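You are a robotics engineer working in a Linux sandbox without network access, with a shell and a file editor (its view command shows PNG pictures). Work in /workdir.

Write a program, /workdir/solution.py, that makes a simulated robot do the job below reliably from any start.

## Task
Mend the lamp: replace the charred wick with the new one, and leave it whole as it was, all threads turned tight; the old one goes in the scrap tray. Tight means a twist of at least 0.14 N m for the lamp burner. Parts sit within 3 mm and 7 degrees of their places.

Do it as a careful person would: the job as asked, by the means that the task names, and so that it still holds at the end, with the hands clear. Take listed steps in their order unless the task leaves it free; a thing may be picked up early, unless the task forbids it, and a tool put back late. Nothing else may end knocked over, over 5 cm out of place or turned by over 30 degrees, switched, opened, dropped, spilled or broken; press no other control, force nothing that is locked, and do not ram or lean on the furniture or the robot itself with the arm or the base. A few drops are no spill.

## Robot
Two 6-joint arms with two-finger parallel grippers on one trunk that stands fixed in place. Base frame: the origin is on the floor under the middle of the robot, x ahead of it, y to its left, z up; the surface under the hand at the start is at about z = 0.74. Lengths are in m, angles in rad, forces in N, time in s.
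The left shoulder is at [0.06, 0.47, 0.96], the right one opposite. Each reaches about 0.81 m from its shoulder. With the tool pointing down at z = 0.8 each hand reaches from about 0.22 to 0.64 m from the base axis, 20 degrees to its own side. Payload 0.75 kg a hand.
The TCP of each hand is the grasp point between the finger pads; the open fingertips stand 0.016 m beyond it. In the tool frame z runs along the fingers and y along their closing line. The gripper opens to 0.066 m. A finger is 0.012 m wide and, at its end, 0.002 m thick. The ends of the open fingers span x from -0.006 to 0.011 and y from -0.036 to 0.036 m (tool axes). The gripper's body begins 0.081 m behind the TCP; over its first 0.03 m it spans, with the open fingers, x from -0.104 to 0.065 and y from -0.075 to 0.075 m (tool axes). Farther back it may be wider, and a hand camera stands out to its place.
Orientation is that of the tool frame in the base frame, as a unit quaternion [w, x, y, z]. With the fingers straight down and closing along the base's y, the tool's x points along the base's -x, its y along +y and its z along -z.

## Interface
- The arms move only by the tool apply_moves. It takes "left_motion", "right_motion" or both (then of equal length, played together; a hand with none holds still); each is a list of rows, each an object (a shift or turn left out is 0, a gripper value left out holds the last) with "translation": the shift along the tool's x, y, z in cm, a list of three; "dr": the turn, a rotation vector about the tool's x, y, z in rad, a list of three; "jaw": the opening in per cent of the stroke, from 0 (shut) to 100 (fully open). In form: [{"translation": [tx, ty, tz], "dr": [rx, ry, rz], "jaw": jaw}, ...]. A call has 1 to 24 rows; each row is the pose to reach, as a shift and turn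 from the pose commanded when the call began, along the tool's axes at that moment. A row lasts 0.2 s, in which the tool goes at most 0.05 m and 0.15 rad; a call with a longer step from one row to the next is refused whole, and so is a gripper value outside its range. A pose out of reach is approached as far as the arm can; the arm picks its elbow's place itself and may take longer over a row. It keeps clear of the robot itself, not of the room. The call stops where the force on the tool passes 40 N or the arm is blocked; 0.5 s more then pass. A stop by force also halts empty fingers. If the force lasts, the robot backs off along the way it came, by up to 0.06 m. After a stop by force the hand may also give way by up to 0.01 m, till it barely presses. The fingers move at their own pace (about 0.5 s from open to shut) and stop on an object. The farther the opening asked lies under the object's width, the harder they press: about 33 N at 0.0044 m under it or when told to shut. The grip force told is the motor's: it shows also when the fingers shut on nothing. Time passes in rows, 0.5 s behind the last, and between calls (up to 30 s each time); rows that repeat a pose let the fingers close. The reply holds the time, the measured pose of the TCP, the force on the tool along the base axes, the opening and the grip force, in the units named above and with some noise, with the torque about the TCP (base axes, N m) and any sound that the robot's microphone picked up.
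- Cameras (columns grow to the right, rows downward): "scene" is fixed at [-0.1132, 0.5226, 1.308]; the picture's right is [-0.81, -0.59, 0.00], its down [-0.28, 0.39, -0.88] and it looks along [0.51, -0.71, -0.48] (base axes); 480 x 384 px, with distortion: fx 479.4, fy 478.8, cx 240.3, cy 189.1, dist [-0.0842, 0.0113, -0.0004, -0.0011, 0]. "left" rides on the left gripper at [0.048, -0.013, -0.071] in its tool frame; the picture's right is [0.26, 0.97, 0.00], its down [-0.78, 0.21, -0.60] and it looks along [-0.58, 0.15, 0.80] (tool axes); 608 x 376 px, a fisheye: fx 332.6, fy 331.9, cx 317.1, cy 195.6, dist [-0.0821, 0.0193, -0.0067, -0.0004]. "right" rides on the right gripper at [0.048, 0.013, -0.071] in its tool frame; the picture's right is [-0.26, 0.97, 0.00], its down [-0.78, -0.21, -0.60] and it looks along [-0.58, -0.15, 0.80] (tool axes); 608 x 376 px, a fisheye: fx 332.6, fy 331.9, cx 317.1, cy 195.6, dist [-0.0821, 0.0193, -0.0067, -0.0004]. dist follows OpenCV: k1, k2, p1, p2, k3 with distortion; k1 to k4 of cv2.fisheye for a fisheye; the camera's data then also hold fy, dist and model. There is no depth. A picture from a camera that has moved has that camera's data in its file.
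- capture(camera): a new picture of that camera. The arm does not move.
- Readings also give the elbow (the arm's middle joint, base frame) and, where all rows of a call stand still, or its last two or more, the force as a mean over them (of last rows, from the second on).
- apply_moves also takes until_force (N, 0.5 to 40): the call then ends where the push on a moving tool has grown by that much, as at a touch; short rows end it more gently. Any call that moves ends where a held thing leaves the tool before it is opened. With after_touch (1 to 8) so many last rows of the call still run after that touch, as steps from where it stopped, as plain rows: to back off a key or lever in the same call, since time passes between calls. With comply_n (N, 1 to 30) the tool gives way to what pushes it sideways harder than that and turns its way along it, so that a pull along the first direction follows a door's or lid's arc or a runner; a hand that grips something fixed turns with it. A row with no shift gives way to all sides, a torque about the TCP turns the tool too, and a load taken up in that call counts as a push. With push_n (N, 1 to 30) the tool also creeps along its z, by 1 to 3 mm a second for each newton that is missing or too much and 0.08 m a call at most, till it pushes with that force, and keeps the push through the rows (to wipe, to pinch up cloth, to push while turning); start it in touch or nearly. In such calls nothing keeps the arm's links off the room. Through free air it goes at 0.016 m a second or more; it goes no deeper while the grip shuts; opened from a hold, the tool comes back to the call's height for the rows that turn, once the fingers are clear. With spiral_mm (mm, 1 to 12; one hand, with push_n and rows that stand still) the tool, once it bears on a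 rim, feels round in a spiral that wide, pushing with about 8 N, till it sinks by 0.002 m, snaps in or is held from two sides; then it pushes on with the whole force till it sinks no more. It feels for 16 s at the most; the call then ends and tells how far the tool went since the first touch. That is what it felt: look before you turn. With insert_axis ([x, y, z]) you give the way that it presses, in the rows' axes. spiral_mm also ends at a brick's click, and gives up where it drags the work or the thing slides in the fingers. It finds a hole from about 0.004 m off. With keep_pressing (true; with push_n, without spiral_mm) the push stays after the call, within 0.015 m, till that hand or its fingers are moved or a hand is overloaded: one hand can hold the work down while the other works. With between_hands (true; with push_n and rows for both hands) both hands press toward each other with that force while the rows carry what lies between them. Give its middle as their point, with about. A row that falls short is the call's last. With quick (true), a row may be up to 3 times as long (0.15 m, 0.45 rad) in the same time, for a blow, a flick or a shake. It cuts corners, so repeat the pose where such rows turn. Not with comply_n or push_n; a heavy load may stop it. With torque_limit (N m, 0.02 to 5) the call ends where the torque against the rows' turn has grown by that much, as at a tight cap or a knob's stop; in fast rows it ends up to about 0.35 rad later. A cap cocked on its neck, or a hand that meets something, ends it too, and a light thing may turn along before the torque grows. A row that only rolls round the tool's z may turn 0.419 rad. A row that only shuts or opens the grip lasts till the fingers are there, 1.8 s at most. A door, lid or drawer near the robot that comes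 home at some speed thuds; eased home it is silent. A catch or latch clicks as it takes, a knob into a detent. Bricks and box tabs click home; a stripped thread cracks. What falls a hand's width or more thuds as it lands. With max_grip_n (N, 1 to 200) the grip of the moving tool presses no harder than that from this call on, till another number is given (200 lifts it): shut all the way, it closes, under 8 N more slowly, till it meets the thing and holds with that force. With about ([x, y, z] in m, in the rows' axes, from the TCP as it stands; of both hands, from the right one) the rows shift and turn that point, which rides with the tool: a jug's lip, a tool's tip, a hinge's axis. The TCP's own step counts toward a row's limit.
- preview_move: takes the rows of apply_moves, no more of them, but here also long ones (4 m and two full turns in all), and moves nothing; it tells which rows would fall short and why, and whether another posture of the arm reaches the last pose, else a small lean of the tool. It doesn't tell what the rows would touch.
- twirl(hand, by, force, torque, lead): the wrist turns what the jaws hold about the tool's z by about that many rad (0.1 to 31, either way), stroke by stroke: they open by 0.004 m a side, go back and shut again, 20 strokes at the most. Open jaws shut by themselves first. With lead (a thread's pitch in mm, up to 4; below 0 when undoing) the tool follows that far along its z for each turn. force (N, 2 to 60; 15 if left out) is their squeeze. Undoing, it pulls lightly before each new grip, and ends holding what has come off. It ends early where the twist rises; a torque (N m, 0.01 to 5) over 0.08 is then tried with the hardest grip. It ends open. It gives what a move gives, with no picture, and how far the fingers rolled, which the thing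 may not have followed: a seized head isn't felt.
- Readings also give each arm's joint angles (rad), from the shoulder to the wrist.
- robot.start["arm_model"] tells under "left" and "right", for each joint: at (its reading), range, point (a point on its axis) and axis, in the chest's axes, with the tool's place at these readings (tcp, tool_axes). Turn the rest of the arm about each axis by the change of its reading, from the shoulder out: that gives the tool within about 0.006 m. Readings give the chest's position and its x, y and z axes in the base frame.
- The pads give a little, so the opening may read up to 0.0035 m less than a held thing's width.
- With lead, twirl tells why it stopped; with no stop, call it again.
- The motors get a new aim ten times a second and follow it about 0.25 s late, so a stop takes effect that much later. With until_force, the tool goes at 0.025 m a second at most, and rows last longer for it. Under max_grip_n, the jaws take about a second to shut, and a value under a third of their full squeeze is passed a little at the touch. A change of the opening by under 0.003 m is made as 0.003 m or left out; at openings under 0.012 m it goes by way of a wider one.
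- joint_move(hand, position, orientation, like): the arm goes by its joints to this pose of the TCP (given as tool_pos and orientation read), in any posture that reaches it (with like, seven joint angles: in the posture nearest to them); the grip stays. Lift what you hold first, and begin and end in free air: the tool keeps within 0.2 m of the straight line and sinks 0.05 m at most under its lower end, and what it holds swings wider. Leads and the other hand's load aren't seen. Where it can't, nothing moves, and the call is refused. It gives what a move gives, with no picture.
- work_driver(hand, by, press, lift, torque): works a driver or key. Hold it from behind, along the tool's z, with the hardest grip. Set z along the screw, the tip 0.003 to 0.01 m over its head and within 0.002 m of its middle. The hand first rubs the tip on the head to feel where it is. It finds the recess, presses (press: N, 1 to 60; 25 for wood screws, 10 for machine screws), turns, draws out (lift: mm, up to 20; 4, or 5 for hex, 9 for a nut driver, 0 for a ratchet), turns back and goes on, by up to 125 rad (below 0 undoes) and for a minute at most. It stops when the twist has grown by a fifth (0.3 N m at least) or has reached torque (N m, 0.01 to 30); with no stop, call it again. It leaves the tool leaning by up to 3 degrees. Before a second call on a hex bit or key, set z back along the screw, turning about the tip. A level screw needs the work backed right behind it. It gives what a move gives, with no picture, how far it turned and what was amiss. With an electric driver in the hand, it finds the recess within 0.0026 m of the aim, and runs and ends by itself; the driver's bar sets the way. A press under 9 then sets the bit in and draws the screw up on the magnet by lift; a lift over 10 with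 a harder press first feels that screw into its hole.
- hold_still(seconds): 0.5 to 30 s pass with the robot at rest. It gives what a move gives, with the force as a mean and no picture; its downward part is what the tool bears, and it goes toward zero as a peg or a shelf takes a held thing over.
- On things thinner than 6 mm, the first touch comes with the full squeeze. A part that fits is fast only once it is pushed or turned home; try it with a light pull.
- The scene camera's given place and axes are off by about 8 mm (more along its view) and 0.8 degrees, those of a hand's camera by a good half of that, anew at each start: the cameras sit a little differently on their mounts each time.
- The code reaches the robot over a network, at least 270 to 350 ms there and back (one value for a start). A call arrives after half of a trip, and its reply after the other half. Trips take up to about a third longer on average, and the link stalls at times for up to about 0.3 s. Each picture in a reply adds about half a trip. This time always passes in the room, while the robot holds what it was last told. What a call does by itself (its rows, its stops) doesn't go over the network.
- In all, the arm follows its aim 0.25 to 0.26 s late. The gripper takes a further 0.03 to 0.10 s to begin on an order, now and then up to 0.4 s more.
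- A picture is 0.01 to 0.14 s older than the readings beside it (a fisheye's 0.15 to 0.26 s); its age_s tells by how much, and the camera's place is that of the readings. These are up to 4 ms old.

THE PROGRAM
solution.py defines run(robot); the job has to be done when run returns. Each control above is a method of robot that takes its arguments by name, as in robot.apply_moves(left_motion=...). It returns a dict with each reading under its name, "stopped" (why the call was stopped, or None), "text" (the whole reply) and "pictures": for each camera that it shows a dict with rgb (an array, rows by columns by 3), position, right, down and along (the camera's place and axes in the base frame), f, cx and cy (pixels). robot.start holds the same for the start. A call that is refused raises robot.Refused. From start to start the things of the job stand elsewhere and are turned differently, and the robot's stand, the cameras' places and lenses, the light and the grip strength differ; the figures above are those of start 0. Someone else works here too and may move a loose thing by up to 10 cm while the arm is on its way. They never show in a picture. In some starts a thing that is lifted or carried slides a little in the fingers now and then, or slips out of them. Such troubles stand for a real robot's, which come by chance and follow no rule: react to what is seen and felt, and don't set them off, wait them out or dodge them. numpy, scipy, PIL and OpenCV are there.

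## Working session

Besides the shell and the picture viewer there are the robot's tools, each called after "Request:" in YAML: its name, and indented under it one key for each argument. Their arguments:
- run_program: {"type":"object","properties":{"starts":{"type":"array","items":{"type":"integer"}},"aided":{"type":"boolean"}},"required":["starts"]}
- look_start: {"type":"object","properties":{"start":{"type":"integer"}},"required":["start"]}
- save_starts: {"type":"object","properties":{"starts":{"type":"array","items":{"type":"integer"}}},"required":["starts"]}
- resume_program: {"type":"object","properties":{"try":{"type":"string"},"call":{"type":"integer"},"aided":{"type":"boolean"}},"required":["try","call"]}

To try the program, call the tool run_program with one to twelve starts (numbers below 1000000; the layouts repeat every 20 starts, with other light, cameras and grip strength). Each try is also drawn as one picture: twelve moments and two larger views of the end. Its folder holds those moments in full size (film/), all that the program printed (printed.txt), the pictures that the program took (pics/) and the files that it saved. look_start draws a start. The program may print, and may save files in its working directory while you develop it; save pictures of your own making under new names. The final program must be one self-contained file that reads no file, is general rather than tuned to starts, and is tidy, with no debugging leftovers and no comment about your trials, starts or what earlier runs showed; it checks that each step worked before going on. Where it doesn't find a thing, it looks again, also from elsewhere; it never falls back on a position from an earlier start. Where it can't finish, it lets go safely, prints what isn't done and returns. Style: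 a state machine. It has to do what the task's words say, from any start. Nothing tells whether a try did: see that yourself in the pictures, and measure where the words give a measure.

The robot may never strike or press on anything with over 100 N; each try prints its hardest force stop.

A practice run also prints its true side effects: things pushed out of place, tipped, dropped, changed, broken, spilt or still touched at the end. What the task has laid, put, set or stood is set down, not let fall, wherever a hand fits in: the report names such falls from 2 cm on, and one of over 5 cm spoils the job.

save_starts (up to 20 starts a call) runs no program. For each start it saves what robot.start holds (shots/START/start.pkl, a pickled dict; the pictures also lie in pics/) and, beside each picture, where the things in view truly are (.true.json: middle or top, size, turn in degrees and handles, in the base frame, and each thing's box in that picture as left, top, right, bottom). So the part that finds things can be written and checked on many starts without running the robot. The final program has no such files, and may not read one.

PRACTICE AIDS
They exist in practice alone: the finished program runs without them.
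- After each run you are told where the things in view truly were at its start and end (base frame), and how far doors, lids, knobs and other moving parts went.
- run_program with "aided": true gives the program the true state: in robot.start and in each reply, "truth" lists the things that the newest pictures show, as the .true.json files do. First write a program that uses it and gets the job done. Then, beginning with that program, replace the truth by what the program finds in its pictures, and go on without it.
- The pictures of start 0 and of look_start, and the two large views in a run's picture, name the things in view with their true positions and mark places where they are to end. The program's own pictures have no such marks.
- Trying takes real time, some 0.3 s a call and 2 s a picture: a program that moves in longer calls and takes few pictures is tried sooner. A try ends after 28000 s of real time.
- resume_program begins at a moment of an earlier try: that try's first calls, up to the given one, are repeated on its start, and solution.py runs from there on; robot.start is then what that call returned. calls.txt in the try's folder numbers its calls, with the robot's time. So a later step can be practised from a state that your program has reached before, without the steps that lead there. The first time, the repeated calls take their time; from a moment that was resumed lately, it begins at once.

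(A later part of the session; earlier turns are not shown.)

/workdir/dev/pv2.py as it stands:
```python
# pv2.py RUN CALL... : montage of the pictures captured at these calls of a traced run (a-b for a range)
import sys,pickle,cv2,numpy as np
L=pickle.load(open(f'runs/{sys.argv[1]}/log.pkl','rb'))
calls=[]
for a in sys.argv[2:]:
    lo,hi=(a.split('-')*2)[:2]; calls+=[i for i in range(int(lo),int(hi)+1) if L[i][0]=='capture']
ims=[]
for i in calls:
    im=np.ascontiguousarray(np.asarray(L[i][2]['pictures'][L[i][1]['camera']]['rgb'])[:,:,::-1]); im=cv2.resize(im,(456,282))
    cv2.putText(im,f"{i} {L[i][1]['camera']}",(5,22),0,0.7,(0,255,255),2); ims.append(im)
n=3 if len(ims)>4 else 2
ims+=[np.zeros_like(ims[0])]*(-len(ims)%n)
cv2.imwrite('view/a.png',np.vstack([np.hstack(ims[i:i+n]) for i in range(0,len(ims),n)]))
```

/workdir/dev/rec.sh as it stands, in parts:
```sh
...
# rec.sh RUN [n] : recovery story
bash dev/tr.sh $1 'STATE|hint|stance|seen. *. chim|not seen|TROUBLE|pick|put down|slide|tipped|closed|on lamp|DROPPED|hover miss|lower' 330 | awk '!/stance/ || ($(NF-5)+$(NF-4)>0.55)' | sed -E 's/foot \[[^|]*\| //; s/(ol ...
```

Request:
run_program:
  starts: [162,163,164,165,166,167,168,169,170,171]
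  aided: true

```text
start 162: the program ran to its end; ended at 1817 s after 894 calls; force stops 0; side effects: none; picture: runs/051_start162/film.png
truly, at the start (base frame, m): new wick middle [0.34, 0.037, 0.756], turned -130.0 degrees; lamp chimney middle [0.36, 0.17, 0.872], turned -90.0 degrees; lamp shade middle [0.36, 0.17, 0.88], turned -90.0 degrees; lamp burner middle [0.36, 0.17, 0.81], turned -90.0 degrees; lamp scrap top [0.344, -0.07, 0.744], turned -58.0 degrees; paraffin lamp foot middle [0.36, 0.17, 0.786], turned -90.0 degrees; scrap tray middle [0.344, -0.07, 0.751], turned -58.0 degrees; mould side middle [0.39, -0.319, 0.773], turned 180.0 degrees; mould side middle [0.39, -0.363, 0.773], turned 180.0 degrees; leaflet middle [0.679, -0.012, 0.873], turned -95.0 degrees
truly, at the end (base frame, m): new wick middle [0.36, 0.171, 0.818], turned -119.0 degrees; lamp chimney middle [0.253, 0.074, 0.788], turned -76.0 degrees; lamp shade middle [0.233, 0.063, 0.802], turned -78.0 degrees; lamp burner middle [0.36, 0.171, 0.81], turned -169.0 degrees; charred wick middle [0.345, -0.07, 0.76], turned -102.0 degrees; lamp scrap top [0.344, -0.071, 0.744], turned -58.0 degrees; mould side middle [0.39, -0.363, 0.773], turned 180.0 degrees; long divider middle [0.39, -0.409, 0.77], turned 0.0 degrees; mould side middle [0.39, -0.319, 0.773], turned 180.0 degrees; clamping frame middle [0.302, -0.58, 0.757], turned -90.0 degrees; mould base middle [0.47, -0.58, 0.748], turned -90.0 degrees; paraffin lamp foot middle [0.36, 0.171, 0.786], turned -91.0 degrees; scrap tray middle [0.344, -0.071, 0.751], turned -58.0 degrees; mould end middle [0.329, -0.757, 0.769], turned -90.0 degrees
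fit_chimney: dropped on purpose
stand_up: the chimney is not where it was
stand_up: the chimney is not where it was
stand_up: the chimney is not where it was
stand_up: the chimney is not where it was
stand_up: the chimney is not where it was
stand_up: the chimney is not where it was
stand_up: the chimney is not where it was
stand_up: the chimney is not where it was
stand_up: the chimney is not where it was
stand_up: the chimney is not where it was
stand_up: the chimney is not where it was
stand_up: the chimney is not where it was
stand_up: the chimney is not where it was
stand_up: the chimney is not where it was
stand_up: the chimney is not where it was
stand_up: the chimney is not where it was
stand_up: the chimney is not where it was
stand_up: the chimney is not where it was
stand_up: the chimney is not where it was
stand_up: the chimney is not where it was
Not done: chimney and shade are not on.

start 163: the program ran to its end; ended at 993 s after 544 calls; force stops 0; side effects: none; picture: runs/051_start163/film.png
truly, at the start (base frame, m): new wick middle [0.333, 0.019, 0.756], turned 19.0 degrees; lamp chimney middle [0.46, 0.07, 0.872], turned -90.0 degrees; lamp shade middle [0.46, 0.07, 0.88], turned -90.0 degrees; lamp burner middle [0.46, 0.07, 0.81], turned -90.0 degrees; lamp scrap top [0.354, -0.076, 0.744], turned -22.0 degrees; scrap tray middle [0.354, -0.076, 0.751], turned -22.0 degrees; paraffin lamp foot middle [0.46, 0.07, 0.786], turned -90.0 degrees
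truly, at the end (base frame, m): new wick middle [0.46, 0.071, 0.818], turned 29.0 degrees; lamp chimney middle [0.461, 0.071, 0.872], turned -85.0 degrees; lamp shade middle [0.461, 0.071, 0.88], turned -93.0 degrees; lamp burner middle [0.46, 0.071, 0.81], turned 180.0 degrees; charred wick middle [0.357, -0.078, 0.76], turned -102.0 degrees; lamp scrap top [0.354, -0.077, 0.744], turned -22.0 degrees; mould side middle [0.49, -0.418, 0.773], turned 180.0 degrees; mould side middle [0.49, -0.462, 0.773], turned 180.0 degrees; long divider middle [0.49, -0.509, 0.77], turned 0.0 degrees; clamping frame middle [0.402, -0.68, 0.757], turned -90.0 degrees; scrap tray middle [0.354, -0.077, 0.751], turned -22.0 degrees; paraffin lamp foot middle [0.46, 0.071, 0.786], turned -92.0 degrees
move_chimney: dropped on purpose
The lamp is mended.

start 164: the program ran to its end; ended at 1023 s after 533 calls; force stops 0; side effects: none; picture: runs/051_start164/film.png
truly, at the start (base frame, m): new wick middle [0.432, -0.034, 0.756], turned 172.0 degrees; lamp chimney middle [0.36, 0.12, 0.872], turned -90.0 degrees; lamp shade middle [0.36, 0.12, 0.88], turned -90.0 degrees; lamp burner middle [0.36, 0.12, 0.81], turned -90.0 degrees; lamp scrap top [0.325, -0.235, 0.744], turned -19.0 degrees; paraffin lamp foot middle [0.36, 0.12, 0.786], turned -90.0 degrees; scrap tray middle [0.325, -0.235, 0.751], turned -19.0 degrees; leaflet middle [0.595, 0.032, 0.873], turned -92.0 degrees; mould side middle [0.39, -0.369, 0.773], turned 180.0 degrees; mould side middle [0.39, -0.413, 0.773], turned 180.0 degrees; long divider middle [0.39, -0.459, 0.77], turned 0.0 degrees
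truly, at the end (base frame, m): new wick middle [0.36, 0.121, 0.818], turned 175.0 degrees; lamp chimney middle [0.361, 0.121, 0.872], turned -99.0 degrees; lamp shade middle [0.361, 0.121, 0.88], turned -86.0 degrees; lamp burner middle [0.36, 0.121, 0.81], turned -167.0 degrees; charred wick middle [0.327, -0.233, 0.76], turned -82.0 degrees; lamp scrap top [0.325, -0.235, 0.744], turned -19.0 degrees; mould side middle [0.39, -0.413, 0.773], turned 180.0 degrees; mould side middle [0.39, -0.369, 0.773], turned 180.0 degrees; long divider middle [0.39, -0.459, 0.77], turned 0.0 degrees; scrap tray middle [0.325, -0.235, 0.751], turned -19.0 degrees; clamping frame middle [0.302, -0.63, 0.757], turned -90.0 degrees; mould base middle [0.47, -0.63, 0.748], turned -90.0 degrees; paraffin lamp foot middle [0.36, 0.121, 0.786], turned -90.0 degrees
move_chimney: dropped on purpose
The lamp is mended.

start 165: the program ran to its end; ended at 1225 s after 546 calls; force stops 0; side effects: none; picture: runs/051_start165/film.png
truly, at the start (base frame, m): new wick middle [0.465, -0.255, 0.756], turned -116.0 degrees; lamp chimney middle [0.46, 0.07, 0.872], turned -90.0 degrees; lamp shade middle [0.46, 0.07, 0.88], turned -90.0 degrees; lamp burner middle [0.46, 0.07, 0.81], turned -90.0 degrees; lamp scrap top [0.439, -0.054, 0.744], turned -166.0 degrees; paraffin lamp foot middle [0.46, 0.07, 0.786], turned -90.0 degrees; scrap tray middle [0.439, -0.054, 0.751], turned -166.0 degrees
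truly, at the end (base frame, m): new wick middle [0.465, -0.255, 0.756], turned -116.0 degrees; lamp chimney middle [0.58, 0.222, 0.79], turned 19.0 degrees; lamp shade middle [0.589, 0.251, 0.771], turned 16.0 degrees; lamp burner middle [0.46, 0.07, 0.81], turned -90.0 degrees; charred wick middle [0.46, 0.07, 0.818], turned -90.0 degrees; lamp scrap top [0.439, -0.054, 0.744], turned -166.0 degrees; mould side middle [0.49, -0.418, 0.773], turned 180.0 degrees; mould side middle [0.49, -0.462, 0.773], turned 180.0 degrees; long divider middle [0.49, -0.509, 0.77], turned 0.0 degrees; clamping frame middle [0.402, -0.68, 0.757], turned -90.0 degrees; paraffin lamp foot middle [0.46, 0.07, 0.786], turned -90.0 degrees
move_chimney: dropped on purpose
stand_up: the left hand cannot reach [0.54 0.13 0.79]
stand_up: the left hand cannot reach [0.54 0.13 0.79]
stand_up: the left hand cannot reach [0.54 0.14 0.8 ]
stand_up: the left hand cannot reach [0.54 0.13 0.8 ]
stand_up: the chimney is not where it was
stand_up: the fingers missed the chimney
stand_up: the chimney is not where it was
stand_up: the chimney is not where it was
stand_up: the chimney is not where it was
stand_up: the chimney is not where it was
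stand_up: the left hand cannot reach [0.54 0.13 0.8 ]
stand_up: the chimney is not where it was
stand_up: the chimney is not where it was
stand_up: the left hand cannot reach [0.55 0.14 0.8 ]
stand_up: the chimney is not where it was
stand_up: the left hand cannot reach [0.55 0.14 0.8 ]
stand_up: the left hand cannot reach [0.55 0.14 0.8 ]
stand_up: the left hand cannot reach [0.55 0.14 0.81]
stand_up: the left hand cannot reach [0.55 0.14 0.8 ]
stand_up: the chimney is not where it was
Not done: the old wick is not seen in the tray; the new wick is not in; chimney and shade are not on.

start 166: the program ran to its end; ended at 646 s after 397 calls; force stops 0; side effects: none; picture: runs/051_start166/film.png
truly, at the start (base frame, m): new wick middle [0.395, -0.036, 0.756], turned -73.0 degrees; lamp chimney middle [0.41, 0.12, 0.872], turned -90.0 degrees; lamp shade middle [0.41, 0.12, 0.88], turned -90.0 degrees; lamp burner middle [0.41, 0.12, 0.81], turned -90.0 degrees; charred wick middle [0.41, 0.12, 0.818], turned -90.0 degrees; lamp scrap top [0.303, -0.091, 0.744], turned -23.0 degrees; paraffin lamp foot middle [0.41, 0.12, 0.786], turned -90.0 degrees; scrap tray middle [0.303, -0.091, 0.751], turned -23.0 degrees; mould side middle [0.44, -0.369, 0.773], turned 180.0 degrees; leaflet middle [0.717, -0.011, 0.873], turned -110.0 degrees; mould side middle [0.44, -0.413, 0.773], turned 180.0 degrees
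truly, at the end (base frame, m): new wick middle [0.411, 0.12, 0.818], turned -63.0 degrees; lamp chimney middle [0.41, 0.12, 0.872], turned 174.0 degrees; lamp shade middle [0.411, 0.12, 0.88], turned 171.0 degrees; lamp burner middle [0.411, 0.12, 0.81], turned -172.0 degrees; charred wick middle [0.308, -0.091, 0.76], turned -109.0 degrees; lamp scrap top [0.303, -0.091, 0.744], turned -23.0 degrees; mould side middle [0.44, -0.413, 0.773], turned 180.0 degrees; mould side middle [0.44, -0.369, 0.773], turned 180.0 degrees; long divider middle [0.44, -0.459, 0.77], turned 0.0 degrees; clamping frame middle [0.352, -0.63, 0.757], turned -90.0 degrees; paraffin lamp foot middle [0.411, 0.12, 0.786], turned -91.0 degrees; mould base middle [0.52, -0.63, 0.748], turned -90.0 degrees; scrap tray middle [0.303, -0.091, 0.751], turned -23.0 degrees
move_chimney: dropped on purpose
The lamp is mended.

start 167: the program ran to its end; ended at 685 s after 408 calls; force stops 0; side effects: none; picture: runs/051_start167/film.png
truly, at the start (base frame, m): new wick middle [0.422, -0.172, 0.756], turned -174.0 degrees; lamp chimney middle [0.41, 0.12, 0.872], turned -90.0 degrees; lamp shade middle [0.41, 0.12, 0.88], turned -90.0 degrees; lamp burner middle [0.41, 0.12, 0.81], turned -90.0 degrees; charred wick middle [0.41, 0.12, 0.818], turned -90.0 degrees; lamp scrap top [0.485, -0.034, 0.744], turned -35.0 degrees; scrap tray middle [0.485, -0.034, 0.751], turned -35.0 degrees; paraffin lamp foot middle [0.41, 0.12, 0.786], turned -90.0 degrees; mould side middle [0.44, -0.368, 0.773], turned 180.0 degrees; mould side middle [0.44, -0.412, 0.773], turned 180.0 degrees; long divider middle [0.44, -0.459, 0.77], turned 0.0 degrees; leaflet middle [0.698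, 0.031, 0.873], turned -80.0 degrees
truly, at the end (base frame, m): new wick middle [0.411, 0.12, 0.818], turned -109.0 degrees; lamp chimney middle [0.411, 0.12, 0.872], turned -84.0 degrees; lamp shade middle [0.41, 0.12, 0.88], turned -85.0 degrees; lamp burner middle [0.41, 0.12, 0.81], turned -178.0 degrees; charred wick middle [0.487, -0.035, 0.76], turned -93.0 degrees; lamp scrap top [0.486, -0.035, 0.744], turned -35.0 degrees; mould side middle [0.44, -0.412, 0.773], turned 180.0 degrees; mould side middle [0.44, -0.368, 0.773], turned 180.0 degrees; long divider middle [0.44, -0.459, 0.77], turned 0.0 degrees; clamping frame middle [0.352, -0.63, 0.757], turned -90.0 degrees; paraffin lamp foot middle [0.41, 0.12, 0.786], turned -90.0 degrees; mould base middle [0.52, -0.63, 0.748], turned -90.0 degrees
move_chimney: dropped on purpose
The lamp is mended.

start 168: the program ran to its end; ended at 1028 s after 587 calls; force stops 0; side effects: none; picture: runs/051_start168/film.png
truly, at the start (base frame, m): new wick middle [0.338, -0.182, 0.756], turned 62.0 degrees; lamp chimney middle [0.46, 0.17, 0.872], turned -90.0 degrees; lamp shade middle [0.46, 0.17, 0.88], turned -90.0 degrees; lamp burner middle [0.46, 0.17, 0.81], turned -90.0 degrees; lamp scrap top [0.488, -0.045, 0.744], turned 68.0 degrees; scrap tray middle [0.488, -0.045, 0.751], turned 68.0 degrees; paraffin lamp foot middle [0.46, 0.17, 0.786], turned -90.0 degrees; mould side middle [0.49, -0.318, 0.773], turned 180.0 degrees
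truly, at the end (base frame, m): lamp chimney middle [0.461, 0.17, 0.872], turned -37.0 degrees; lamp shade middle [0.461, 0.17, 0.88], turned -31.0 degrees; lamp burner middle [0.46, 0.17, 0.81], turned 175.0 degrees; charred wick middle [0.488, -0.045, 0.76], turned -109.0 degrees; lamp scrap top [0.489, -0.044, 0.744], turned 68.0 degrees; mould side middle [0.49, -0.362, 0.773], turned 180.0 degrees; long divider middle [0.49, -0.409, 0.77], turned 0.0 degrees; mould side middle [0.49, -0.318, 0.773], turned 180.0 degrees; clamping frame middle [0.402, -0.58, 0.757], turned -90.0 degrees; paraffin lamp foot middle [0.46, 0.17, 0.786], turned -90.0 degrees; mould base middle [0.57, -0.58, 0.748], turned -90.0 degrees
fit_chimney: dropped on purpose
stand_up: the chimney is not where it was
The lamp is mended.

start 169: the program ran to its end; ended at 1025 s after 543 calls; force stops 1, the hardest at 40 N; side effects: none; picture: runs/051_start169/film.png
truly, at the start (base frame, m): new wick middle [0.49, -0.086, 0.756], turned -133.0 degrees; lamp chimney middle [0.41, 0.17, 0.872], turned -90.0 degrees; lamp shade middle [0.41, 0.17, 0.88], turned -90.0 degrees; lamp burner middle [0.41, 0.17, 0.81], turned -90.0 degrees; lamp scrap top [0.342, -0.155, 0.744], turned 13.0 degrees; scrap tray middle [0.342, -0.155, 0.751], turned 13.0 degrees; paraffin lamp foot middle [0.41, 0.17, 0.786], turned -90.0 degrees; mould side middle [0.44, -0.319, 0.773], turned 180.0 degrees; leaflet middle [0.658, 0.07, 0.873], turned -97.0 degrees; mould side middle [0.44, -0.363, 0.773], turned 180.0 degrees; long divider middle [0.44, -0.409, 0.77], turned 0.0 degrees
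truly, at the end (base frame, m): new wick middle [0.41, 0.17, 0.818], turned -93.0 degrees; lamp chimney middle [0.41, 0.171, 0.872], turned -103.0 degrees; lamp shade middle [0.41, 0.17, 0.88], turned -90.0 degrees; lamp burner middle [0.41, 0.17, 0.81], turned 179.0 degrees; charred wick middle [0.343, -0.155, 0.76], turned -103.0 degrees; lamp scrap top [0.343, -0.154, 0.744], turned 13.0 degrees; mould side middle [0.44, -0.363, 0.773], turned 180.0 degrees; long divider middle [0.44, -0.409, 0.77], turned 0.0 degrees; mould side middle [0.44, -0.319, 0.773], turned 180.0 degrees; clamping frame middle [0.352, -0.58, 0.757], turned -90.0 degrees; paraffin lamp foot middle [0.41, 0.17, 0.786], turned -90.0 degrees; mould base middle [0.52, -0.58, 0.748], turned -90.0 degrees; scrap tray middle [0.343, -0.154, 0.751], turned 13.0 degrees; mould end middle [0.379, -0.757, 0.769], turned -90.0 degrees
move_chimney: dropped on purpose
stand_up: stopped in row 3 (left hand): the force on the tool passed its limit at 40 N (the readings are from after the stop); the commanded pose is now the measured one
The lamp is mended.

start 170: the program ran to its end; ended at 730 s after 436 calls; force stops 0; side effects: none; picture: runs/051_start170/film.png
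truly, at the start (base frame, m): new wick middle [0.334, -0.157, 0.756], turned 79.0 degrees; lamp chimney middle [0.46, 0.17, 0.872], turned -90.0 degrees; lamp shade middle [0.46, 0.17, 0.88], turned -90.0 degrees; lamp burner middle [0.46, 0.17, 0.81], turned -90.0 degrees; lamp scrap top [0.415, 0.024, 0.744], turned 83.0 degrees; scrap tray middle [0.415, 0.024, 0.751], turned 83.0 degrees; paraffin lamp foot middle [0.46, 0.17, 0.786], turned -90.0 degrees; mould side middle [0.49, -0.319, 0.773], turned 180.0 degrees; mould side middle [0.49, -0.363, 0.773], turned 180.0 degrees
truly, at the end (base frame, m): new wick middle [0.46, 0.17, 0.818], turned 43.0 degrees; lamp chimney middle [0.46, 0.171, 0.872], turned -89.0 degrees; lamp shade middle [0.46, 0.171, 0.88], turned -86.0 degrees; lamp burner middle [0.46, 0.17, 0.81], turned -178.0 degrees; charred wick middle [0.415, 0.025, 0.76], turned -105.0 degrees; lamp scrap top [0.415, 0.024, 0.744], turned 83.0 degrees; mould side middle [0.49, -0.363, 0.773], turned 180.0 degrees; long divider middle [0.49, -0.409, 0.77], turned 0.0 degrees; mould side middle [0.49, -0.319, 0.773], turned 180.0 degrees; clamping frame middle [0.402, -0.58, 0.757], turned -90.0 degrees; paraffin lamp foot middle [0.46, 0.17, 0.786], turned -90.0 degrees; mould base middle [0.57, -0.58, 0.748], turned -90.0 degrees
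move_chimney: dropped on purpose
The lamp is mended.

start 171: the program ran to its end; ended at 655 s after 386 calls; force stops 0; side effects: none; picture: runs/051_start171/film.png
truly, at the start (base frame, m): new wick middle [0.343, -0.04, 0.756], turned -31.0 degrees; lamp chimney middle [0.41, 0.22, 0.872], turned -90.0 degrees; lamp shade middle [0.41, 0.22, 0.88], turned -90.0 degrees; lamp burner middle [0.41, 0.22, 0.81], turned -90.0 degrees; lamp scrap top [0.444, -0.001, 0.744], turned -28.0 degrees; scrap tray middle [0.444, -0.001, 0.751], turned -28.0 degrees; paraffin lamp foot middle [0.41, 0.22, 0.786], turned -90.0 degrees; mould side middle [0.44, -0.269, 0.773], turned 180.0 degrees; mould side middle [0.44, -0.313, 0.773], turned 180.0 degrees
truly, at the end (base frame, m): new wick middle [0.41, 0.221, 0.818], turned -5.0 degrees; lamp chimney middle [0.41, 0.22, 0.872], turned -87.0 degrees; lamp shade middle [0.411, 0.221, 0.88], turned -88.0 degrees; lamp burner middle [0.41, 0.22, 0.81], turned 179.0 degrees; charred wick middle [0.443, 0.001, 0.76], turned -111.0 degrees; lamp scrap top [0.445, -0.002, 0.744], turned -28.0 degrees; long divider middle [0.44, -0.359, 0.77], turned 0.0 degrees; mould side middle [0.44, -0.313, 0.773], turned 180.0 degrees; mould side middle [0.44, -0.269, 0.773], turned 180.0 degrees; clamping frame middle [0.352, -0.53, 0.757], turned -90.0 degrees; paraffin lamp foot middle [0.41, 0.22, 0.786], turned -90.0 degrees; mould base middle [0.52, -0.53, 0.748], turned -90.0 degrees; mould end middle [0.379, -0.707, 0.769], turned -90.0 degrees; mould end middle [0.501, -0.707, 0.769], turned -90.0 degrees; short divider middle [0.379, -0.753, 0.769], turned -90.0 degrees
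move_chimney: dropped on purpose
The lamp is mended.
```

```bash
cd /workdir && grep -n "DROPPED" runs/051_start162/trace.txt | cut -c1-120; L=$(grep -n "DROPPED" runs/051_start162/trace.txt | cut -d: -f1); sed -n "$L,+75p" runs/051_start162/trace.txt | grep -v "stance chimney" | sed 's/ foot \[.*//' | cut -c1-190 | head -36;  sed -n "$L,+75p" runs/051_start162/trace.txt | grep "stance chimney" | sort -k7 -n -r | head -4
```

```text
273:347 559 DROPPED ['chimney', 0, 0.8, 0, 0] [0.33 0.14 0.97]
347 559 DROPPED ['chimney', 0, 0.8, 0, 0] [0.33 0.14 0.97]
347 559 TROUBLE dropped on purpose
347 559 STATE recover
350 563 STATE search
357 572   seen l foot 0.334 moved [-0.29 -0.17] res [-0.05 -0.1  -0.51] [ 0.   -0.01] err [-1.97 -0.74] mark 10
357 572   on lamp chimney 0.042 0.008 [4.3  1.48 0.5 ] [-14.95  10.74]
360 581   hint chimney 0.495 [239.29  67.86] [236.  59.]
360 581   hint chimney 0.486 [253.57  89.29] [236.  59.]
360 581   hint chimney 0.467 [ 525.   -132.14] [236.  59.]
363 587   hint chimney 0.541 [239.29  67.86] [236.  59.]
363 587   hint chimney 0.503 [253.57  89.29] [236.  59.]
363 587   hint chimney 0.483 [ 539.29 -139.29] [236.  59.]
366 595   hint chimney 0.621 [239.29  60.71] [236.  59.]
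366 595   hint chimney 0.56 [253.57  32.14] [236.  59.]
366 595   hint chimney 0.557 [253.57  75.  ] [236.  59.]
369 603   hint chimney 0.564 [239.29  60.71] [236.  59.]
369 603   hint chimney 0.477 [246.43  32.14] [236.  59.]
369 603   hint chimney 0.463 [225.    46.43] [236.  59.]
372 611   hint chimney 0.466 [389.29 -46.43] [236.  59.]
372 611   hint chimney 0.444 [289.29  39.29] [236.  59.]
372 611   hint chimney 0.442 [375.   -32.14] [236.  59.]
376 623   hint chimney 0.636 [239.29  60.71] [236.  59.]
376 623   hint chimney 0.565 [253.57  96.43] [236.  59.]
376 623   hint chimney 0.511 [239.29  39.29] [236.  59.]
379 632   hint chimney 0.463 [246.43  53.57] [236.  59.]
379 632   hint chimney 0.452 [253.57  82.14] [236.  59.]
379 632   hint chimney 0.417 [260.71 103.57] [236.  59.]
383 642   hint chimney 0.574 [ 546.43 -182.14] [236.  59.]
383 642   hint chimney 0.55 [ 575.   -189.29] [236.  59.]
383 642   hint chimney 0.54 [ 603.57 -196.43] [236.  59.]
386 650   hint chimney 0.638 [239.29  39.29] [236.  59.]
386 650   hint chimney 0.578 [260.71  53.57] [236.  59.]
386 650   hint chimney 0.525 [275. 125.] [236.  59.]
389 658   hint chimney 0.552 [ 567.86 -189.29] [236.  59.]
389 658   hint chimney 0.543 [239.29  53.57] [236.  59.]
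389 658   hint chimney 0.543 [ 546.43 -175.  ] [236.  59.]
419 739   stance chimney 128 0.644 0.377 0.289 [232.14  53.57] [236.  59.]
419 739   stance chimney 128 0.644 0.376 0.299 [232.14  53.57] [236.  59.]
419 739   stance chimney 128 0.561 0.375 0.324 [246.43  67.86] [236.  59.]
419 739   stance chimney 128 0.586 0.358 0.314 [246.43  39.29] [236.  59.]
```

```bash
cd /workdir && for r in 165 169; do L=$(grep -n "DROPPED" runs/051_start$r/trace.txt | cut -d: -f1); sed -n "$L,+200p" runs/051_start$r/trace.txt | grep -v "stance chimney\|hint\|settle" | sed 's/ foot \[.*//' | cut -c1-170 | head -24; echo; done
```

```text
40 85 DROPPED ['chimney', 0, 0.38, 0, 0] [0.49 0.12 0.97]
40 85 TROUBLE dropped on purpose
40 85 STATE recover
43 89 STATE search
50 99   seen l foot 0.338 moved [-0.7  0.2] res [ 0.1   0.03 -0.31] [-0.03 -0.05] err [0.37 4.53] mark 3
50 99   on lamp chimney 0.048 0.015 [-7.55  5.09 -3.03] [-12.05  -2.76]
65 142   seen l chimney 0.281 moved [-18.87   0.11] res [0. 0. 0.] [18.81 43.81] err [-1.33  5.73] mark None
65 142   slide [[ 6.62 38.14 40.19 37.95 23.96 43.87 44.24 44.03]
 [ 1.15  2.27  2.36  2.47  2.17  2.14  2.15  2.16]]
65 142 STATE stand_up
70 158   seen l chimney 0.278 moved [ 2.54 -1.51] res [0. 0. 0.] [18.16 44.92] err [0.49 5.44] mark None
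71 160 pick chimney left pitch, yaw [ 0.38 -1.43] of [-0.75  1.71]
75 167   seen l chimney 0.207 moved [-2.21  0.42] res [0. 0. 0.] [18.09 44.96] err [-1.79  5.91] mark None
75 167   hover miss [ 2.7  -0.5   1.07] [-0.05  0.05  0.09]
78 173 closed chimney 0.043 [ 2.96 -0.88  0.51] [ 3.09 -0.4  -0.29] lift 1.3
78 173 TROUBLE the left hand cannot reach [0.54 0.13 0.79]
78 173 STATE recover
81 177 STATE search
92 202   seen l chimney 0.267 moved [-23.29   0.41] res [0. 0. 0.] [18.44 44.05] err [-1.01  6.31] mark None
92 202   slide [[ 7.72 39.09 41.42 40.48 43.18 44.69 44.91 44.93]
 [ 1.51  2.21  2.28  2.36  2.11  2.11  2.12  2.13]]
92 202 STATE stand_up
97 218   seen l chimney 0.288 moved [ 1.65 -1.67] res [0. 0. 0.] [17.93 45.02] err [0.08 5.71] mark None
98 220 pick chimney left pitch, yaw [ 0.38 -1.43] of [-0.75  1.72]

31 70 DROPPED ['chimney', 0, 0.38, 0, 0] [0.44 0.22 0.96]
31 70 TROUBLE dropped on purpose
31 70 STATE recover
34 74 STATE search
41 84   seen l foot 0.354 moved [-0.71  0.12] res [ 0.23  0.1  -0.74] [-0.03 -0.16] err [-0.59  2.89] mark 3
41 84   on lamp chimney 0.046 0.138 [ 3.82 17.07 33.4 ] [12.9   2.84]
103 261   seen l chimney 0.512 moved [-6.27 -1.01] res [0. 0. 0.] [29.4  36.12] err [1.28 2.08] mark None
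103 261   slide [[16.8  29.61 33.44 36.47 27.94 35.31 37.2  38.02]
 [ 1.08  2.26  2.47  2.72  2.41  2.19  2.2   2.22]]
103 261 STATE stand_up
107 276   seen l chimney 0.343 moved [-0.3   1.11] res [0. 0. 0.] [29.36 36.94] err [0.93 4.09] mark None
108 278 pick chimney left pitch, yaw [-0.45  1.26] of [-0.75  1.26]
112 284   seen l chimney 0.359 moved [ 0.36 -0.27] res [0. 0. 0.] [28.9  37.79] err [0.78 4.76] mark None
112 284   hover miss [-0.7  -0.55  1.54] [-0.12 -0.43 -0.08]
115 290 closed chimney 0.043 [-0.47  0.08  1.1 ] [-0.28 -0.24  0.69] lift -0.4
117 297   stopped: stopped in row 3 (left hand): the force on the tool passed its limit at 40 N (the readings are from after the stop); the commanded pose is now the meas
117 297 TROUBLE stopped in row 3 (left hand): the force on the tool passed its limit at 40 N (the readings are from after the stop); the commanded pose is now the measure
117 297 STATE recover
120 302 STATE search
131 327   seen l chimney 0.281 moved [11.57 -7.34] res [0. 0. 0.] [30.13 39.68] err [-0.01  0.63] mark None
131 327   slide [[28.27 28.96 29.25 19.41 33.73 34.79 30.49 15.46]
 [ 0.77  0.8   0.84  0.76  0.77  0.9   1.03  2.54]]
131 327 STATE stand_up
135 342   seen l chimney 0.497 moved [3.07 3.4 ] res [0. 0. 0.] [29.08 40.02] err [1.91 4.4 ] mark None
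```

```bash
cd /workdir && L=$(grep -n "^419 " runs/051_start162/trace.txt | head -1 | cut -d: -f1); sed -n "$L,+400p" runs/051_start162/trace.txt | grep -v "stance chimney\|hint\|settle" | sed 's/ foot \[.*| chimney/ chimney/' | cut -c1-170 | head -24; grep -A14 "closed chimney 0.043 \[-0.47" runs/051_start169/trace.txt | sed 's/ foot \[.*| chimney/ chimney/' | cut -c1-250 | head -6; python3 dev/pv2.py 051_start162 416-440
```

```text
419 739   seen l chimney 0.324 moved [ -3.87 -18.36] res [0. 0. 0.] [-30.97 -32.55] err [-2.72 -2.38] mark None
419 739   slide [[13.67 31.99 38.86 39.29 25.64 24.97 30.7  35.14]
 [ 0.77  2.64  2.76  2.86  0.77  1.79  2.61  3.1 ]] chimney [236.  59. 721.] t128 | shade [215.  37. 696.] t134 | tray [344. -71. 740.] t0
419 739 STATE stand_up
423 754   seen l chimney 0.421 moved [0.71 1.1 ] res [0. 0. 0.] [-31.24 -32.47] err [-2.31 -1.19] mark None
424 756 pick chimney left pitch, yaw [-0.53 -1.25] of [-0.75 -1.25]
428 763   seen l chimney 0.451 moved [ 0.1  -0.63] res [0. 0. 0.] [-31.3  -32.28] err [-2.28 -1.61] mark None
428 763   hover miss [-0.7   1.03  0.5 ] [ 0.19 -0.05  0.  ]
431 768 closed chimney 0.043 [0.77 0.61 0.65] [0.94 0.37 0.26] lift -0.1 foot [360. 170. 740.] y-90.0 t0 | new [0. 0. 0.] t0 | bur [0. 0. 0.] t0 y-168.0
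433 775 tipped chimney [273.  92. 740.] t66 | shade [267.  87. 719.] t66 | tray [344. -71. 740.] t0
434 776   lower 3.0 height 3.9 off [ -4.86 -12.63  20.24] lift 31.4 foot [360. 170. 740.] y-90.0 t0 | new [0. 0. 0.] t0 | bur [0. 0. 0.] t0 y-168.0
437 780 STATE search
447 803   seen l chimney 0.362 moved [ 14.49 -23.14] res [0. 0. 0.] [-37.34 -34.65] err [-2.73 -1.43] mark None
447 803   slide [[40.32 40.41 40.05 39.54 29.81 36.17 37.77 36.75]
 [ 1.16  1.17  1.18  1.19  1.35  1.39  1.42  1.46]] chimney [279.  92. 729.] t65 | shade [265.  79. 716.] t72 | tray [344. -71. 740.] t0
447 803 STATE stand_up
451 816   seen l chimney 0.205 moved [1.92 1.04] res [0. 0. 0.] [-37.64 -35.77] err [-1.13 -1.61] mark None
452 818 pick shade left pitch, yaw [-0.45 -1.26] of [-0.75 -1.26]
456 825   seen l chimney 0.223 moved [-0.85  0.93] res [0. 0. 0.] [-37.55 -35.82] err [-1.88 -0.74] mark None
456 825   hover miss [ 0.9  -0.55 -0.86] [-0.24 -0.2   0.1 ]
459 830 closed shade 0.041 [ 1.94 -0.97  0.82] [ 1.95 -1.01  0.06] lift 2.6 foot [360. 170. 740.] y-91.0 t0 | new [0. 1. 0.] t0 | bur [0. 0. 0.] t0 y-169.0
461 838 tipped chimney [311. 113. 750.] t3 | shade [311. 116. 805.] t8 | tray [344. -71. 740.] t0
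462 839   lower 5.0 height 18.672 off [-22.9  -26.68  16.78] lift 16.4 foot [360. 171. 740.] y-91.0 t0 | new [0. 0. 0.] t0 | bur [0. 0. 0.] t0 y-169.0
465 842 STATE search
115 290 closed chimney 0.043 [-0.47  0.08  1.1 ] [-0.28 -0.24  0.69] lift -0.4 foot [410. 170. 740.] y-90.0 t0 | old [0. 0. 0.] t0 | bur [0. 0. 0.] t0 y-90.0
117 297   stopped: stopped in row 3 (left hand): the force on the tool passed its limit at 40 N (the readings are from after the stop); the commanded pose is now the measured one
117 297 TROUBLE stopped in row 3 (left hand): the force on the tool passed its limit at 40 N (the readings are from after the stop); the commanded pose is now the measured one chimney [503. 293. 744.] t65 | shade [508. 299. 725.] t64 | tray [ 342. -1
117 297 STATE recover
120 302 STATE search
125 312   hint chimney 0.758 [489.29 282.14] [499. 291.]
```

View /workdir/view/a.png

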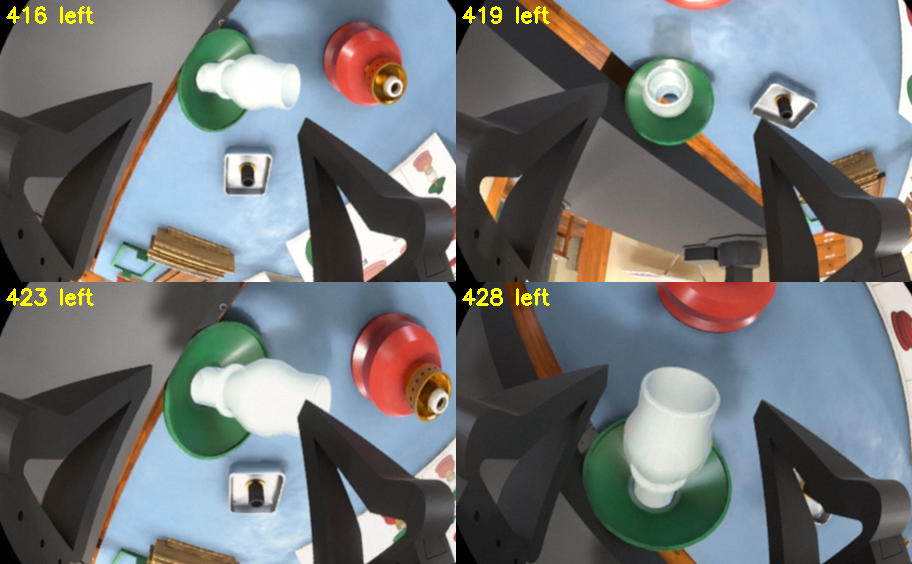

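```bash
cd /workdir && for r in 162 163 164 165 168 169; do echo == $r; grep "not seen\|seen l chimney.*None\|seen r chimney.*None" runs/051_start$r/trace.txt | awk '{if ($3=="not") printf "%s:NOT %s  ", $1, $6; else printf "%s:%s ", $1,$6} END{print ""}' | cut -c1-700; grep -A1 "tipped" runs/051_start$r/trace.txt | grep -v "^--" | sed 's/ foot \[.*//; s/tipped.*chimney/tipped chimney/; s/| tray.*//' | cut -c1-120; done; python3 dev/pv2.py 051_start162 490-535
```

```text
== 162
419:0.324 423:0.421 428:0.451 447:0.362 451:0.205 456:0.223 480:0.499 484:0.27 489:NOT 0.135  502:0.486 506:0.296 511:NOT 0.077  524:0.499 528:0.265 533:NOT 0.143  546:0.504 550:0.244 555:NOT 0.118  567:0.501 571:0.252 576:NOT 0.082  588:0.49 592:0.293 597:NOT 0.144  610:0.491 615:NOT 0.069  627:0.498 631:0.286 636:NOT 0.077  648:0.481 653:0.246 658:NOT 0.076  671:0.491 675:0.301 680:NOT 0.08  692:0.518 697:NOT 0.079  709:0.489 714:0.306 719:NOT 0.131  737:0.48 742:NOT 0.194  754:0.498 758:0.282 763:NOT 0.079  775:0.495 780:NOT 0.055  792:0.494 796:0.283 801:NOT 0.081  814:0.493 818:0.234 823:NOT 0.081  835:0.478 839:0.264 844:NOT 0.074  857:0.491 861:0.286 866:NOT 0.144  879:0.496 884:0.427
433 775 tipped
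434 776   lower 3.0 height 3.9 off [ -4.86 -12.63  20.24] lift 31.4
461 838 tipped
462 839   lower 5.0 height 18.672 off [-22.9  -26.68  16.78] lift 16.4
== 163
54:0.341 59:0.386 64:0.359 
69 156 tipped
70 158   lower 5.0 height -9.521 off [ 0.55 -0.34 -6.62] lift 0.5
== 164
136:0.396 141:0.577 146:0.339 
151 409 tipped
152 410   lower 5.0 height 1.873 off [-1.03 -0.4   1.3 ] lift 3.4
== 165
65:0.281 70:0.278 75:0.207 92:0.267 97:0.288 102:0.207 119:0.373 123:0.268 128:0.213 144:0.276 148:0.267 153:0.22 156:0.223 173:0.27 178:0.248 183:NOT 0.108  196:0.289 201:0.275 206:0.212 216:0.252 221:NOT 0.185  234:0.289 238:0.264 243:NOT 0.184  256:0.322 261:0.322 266:NOT 0.196  279:0.293 284:0.348 289:NOT 0.173  302:0.288 306:0.255 311:0.228 328:0.343 333:0.323 338:NOT 0.129  351:0.322 355:0.226 360:NOT 0.196  373:0.302 378:0.284 383:0.261 400:0.265 404:0.238 409:NOT 0.195  422:0.358 426:0.29 431:0.289 448:0.337 452:0.31 457:0.218 460:0.245 477:0.294 481:0.252 486:0.201 503:0.31 507:0.319 512:0.254 515:0.254 532:0.32 536:0.287 541:NOT 0.179  
== 168
422:0.169 428:0.356 433:0.403 451:0.249 455:0.624 460:NOT 0.131  472:0.234 477:0.624 482:0.306 
438 735 tipped
439 736   lower 3.0 height -13.49 off [-0.95 -1.06  5.91] lift 12.3
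487 848 tipped
488 849   lower 5.0 height -1.928 off [-1.57  0.97  1.15] lift 1.8
== 169
103:0.512 107:0.343 112:0.359 131:0.281 135:0.497 140:0.264 
145 363 tipped
146 364   lower 5.0 height -1.379 off [-2.13  0.52 -0.86] lift 2.5
```

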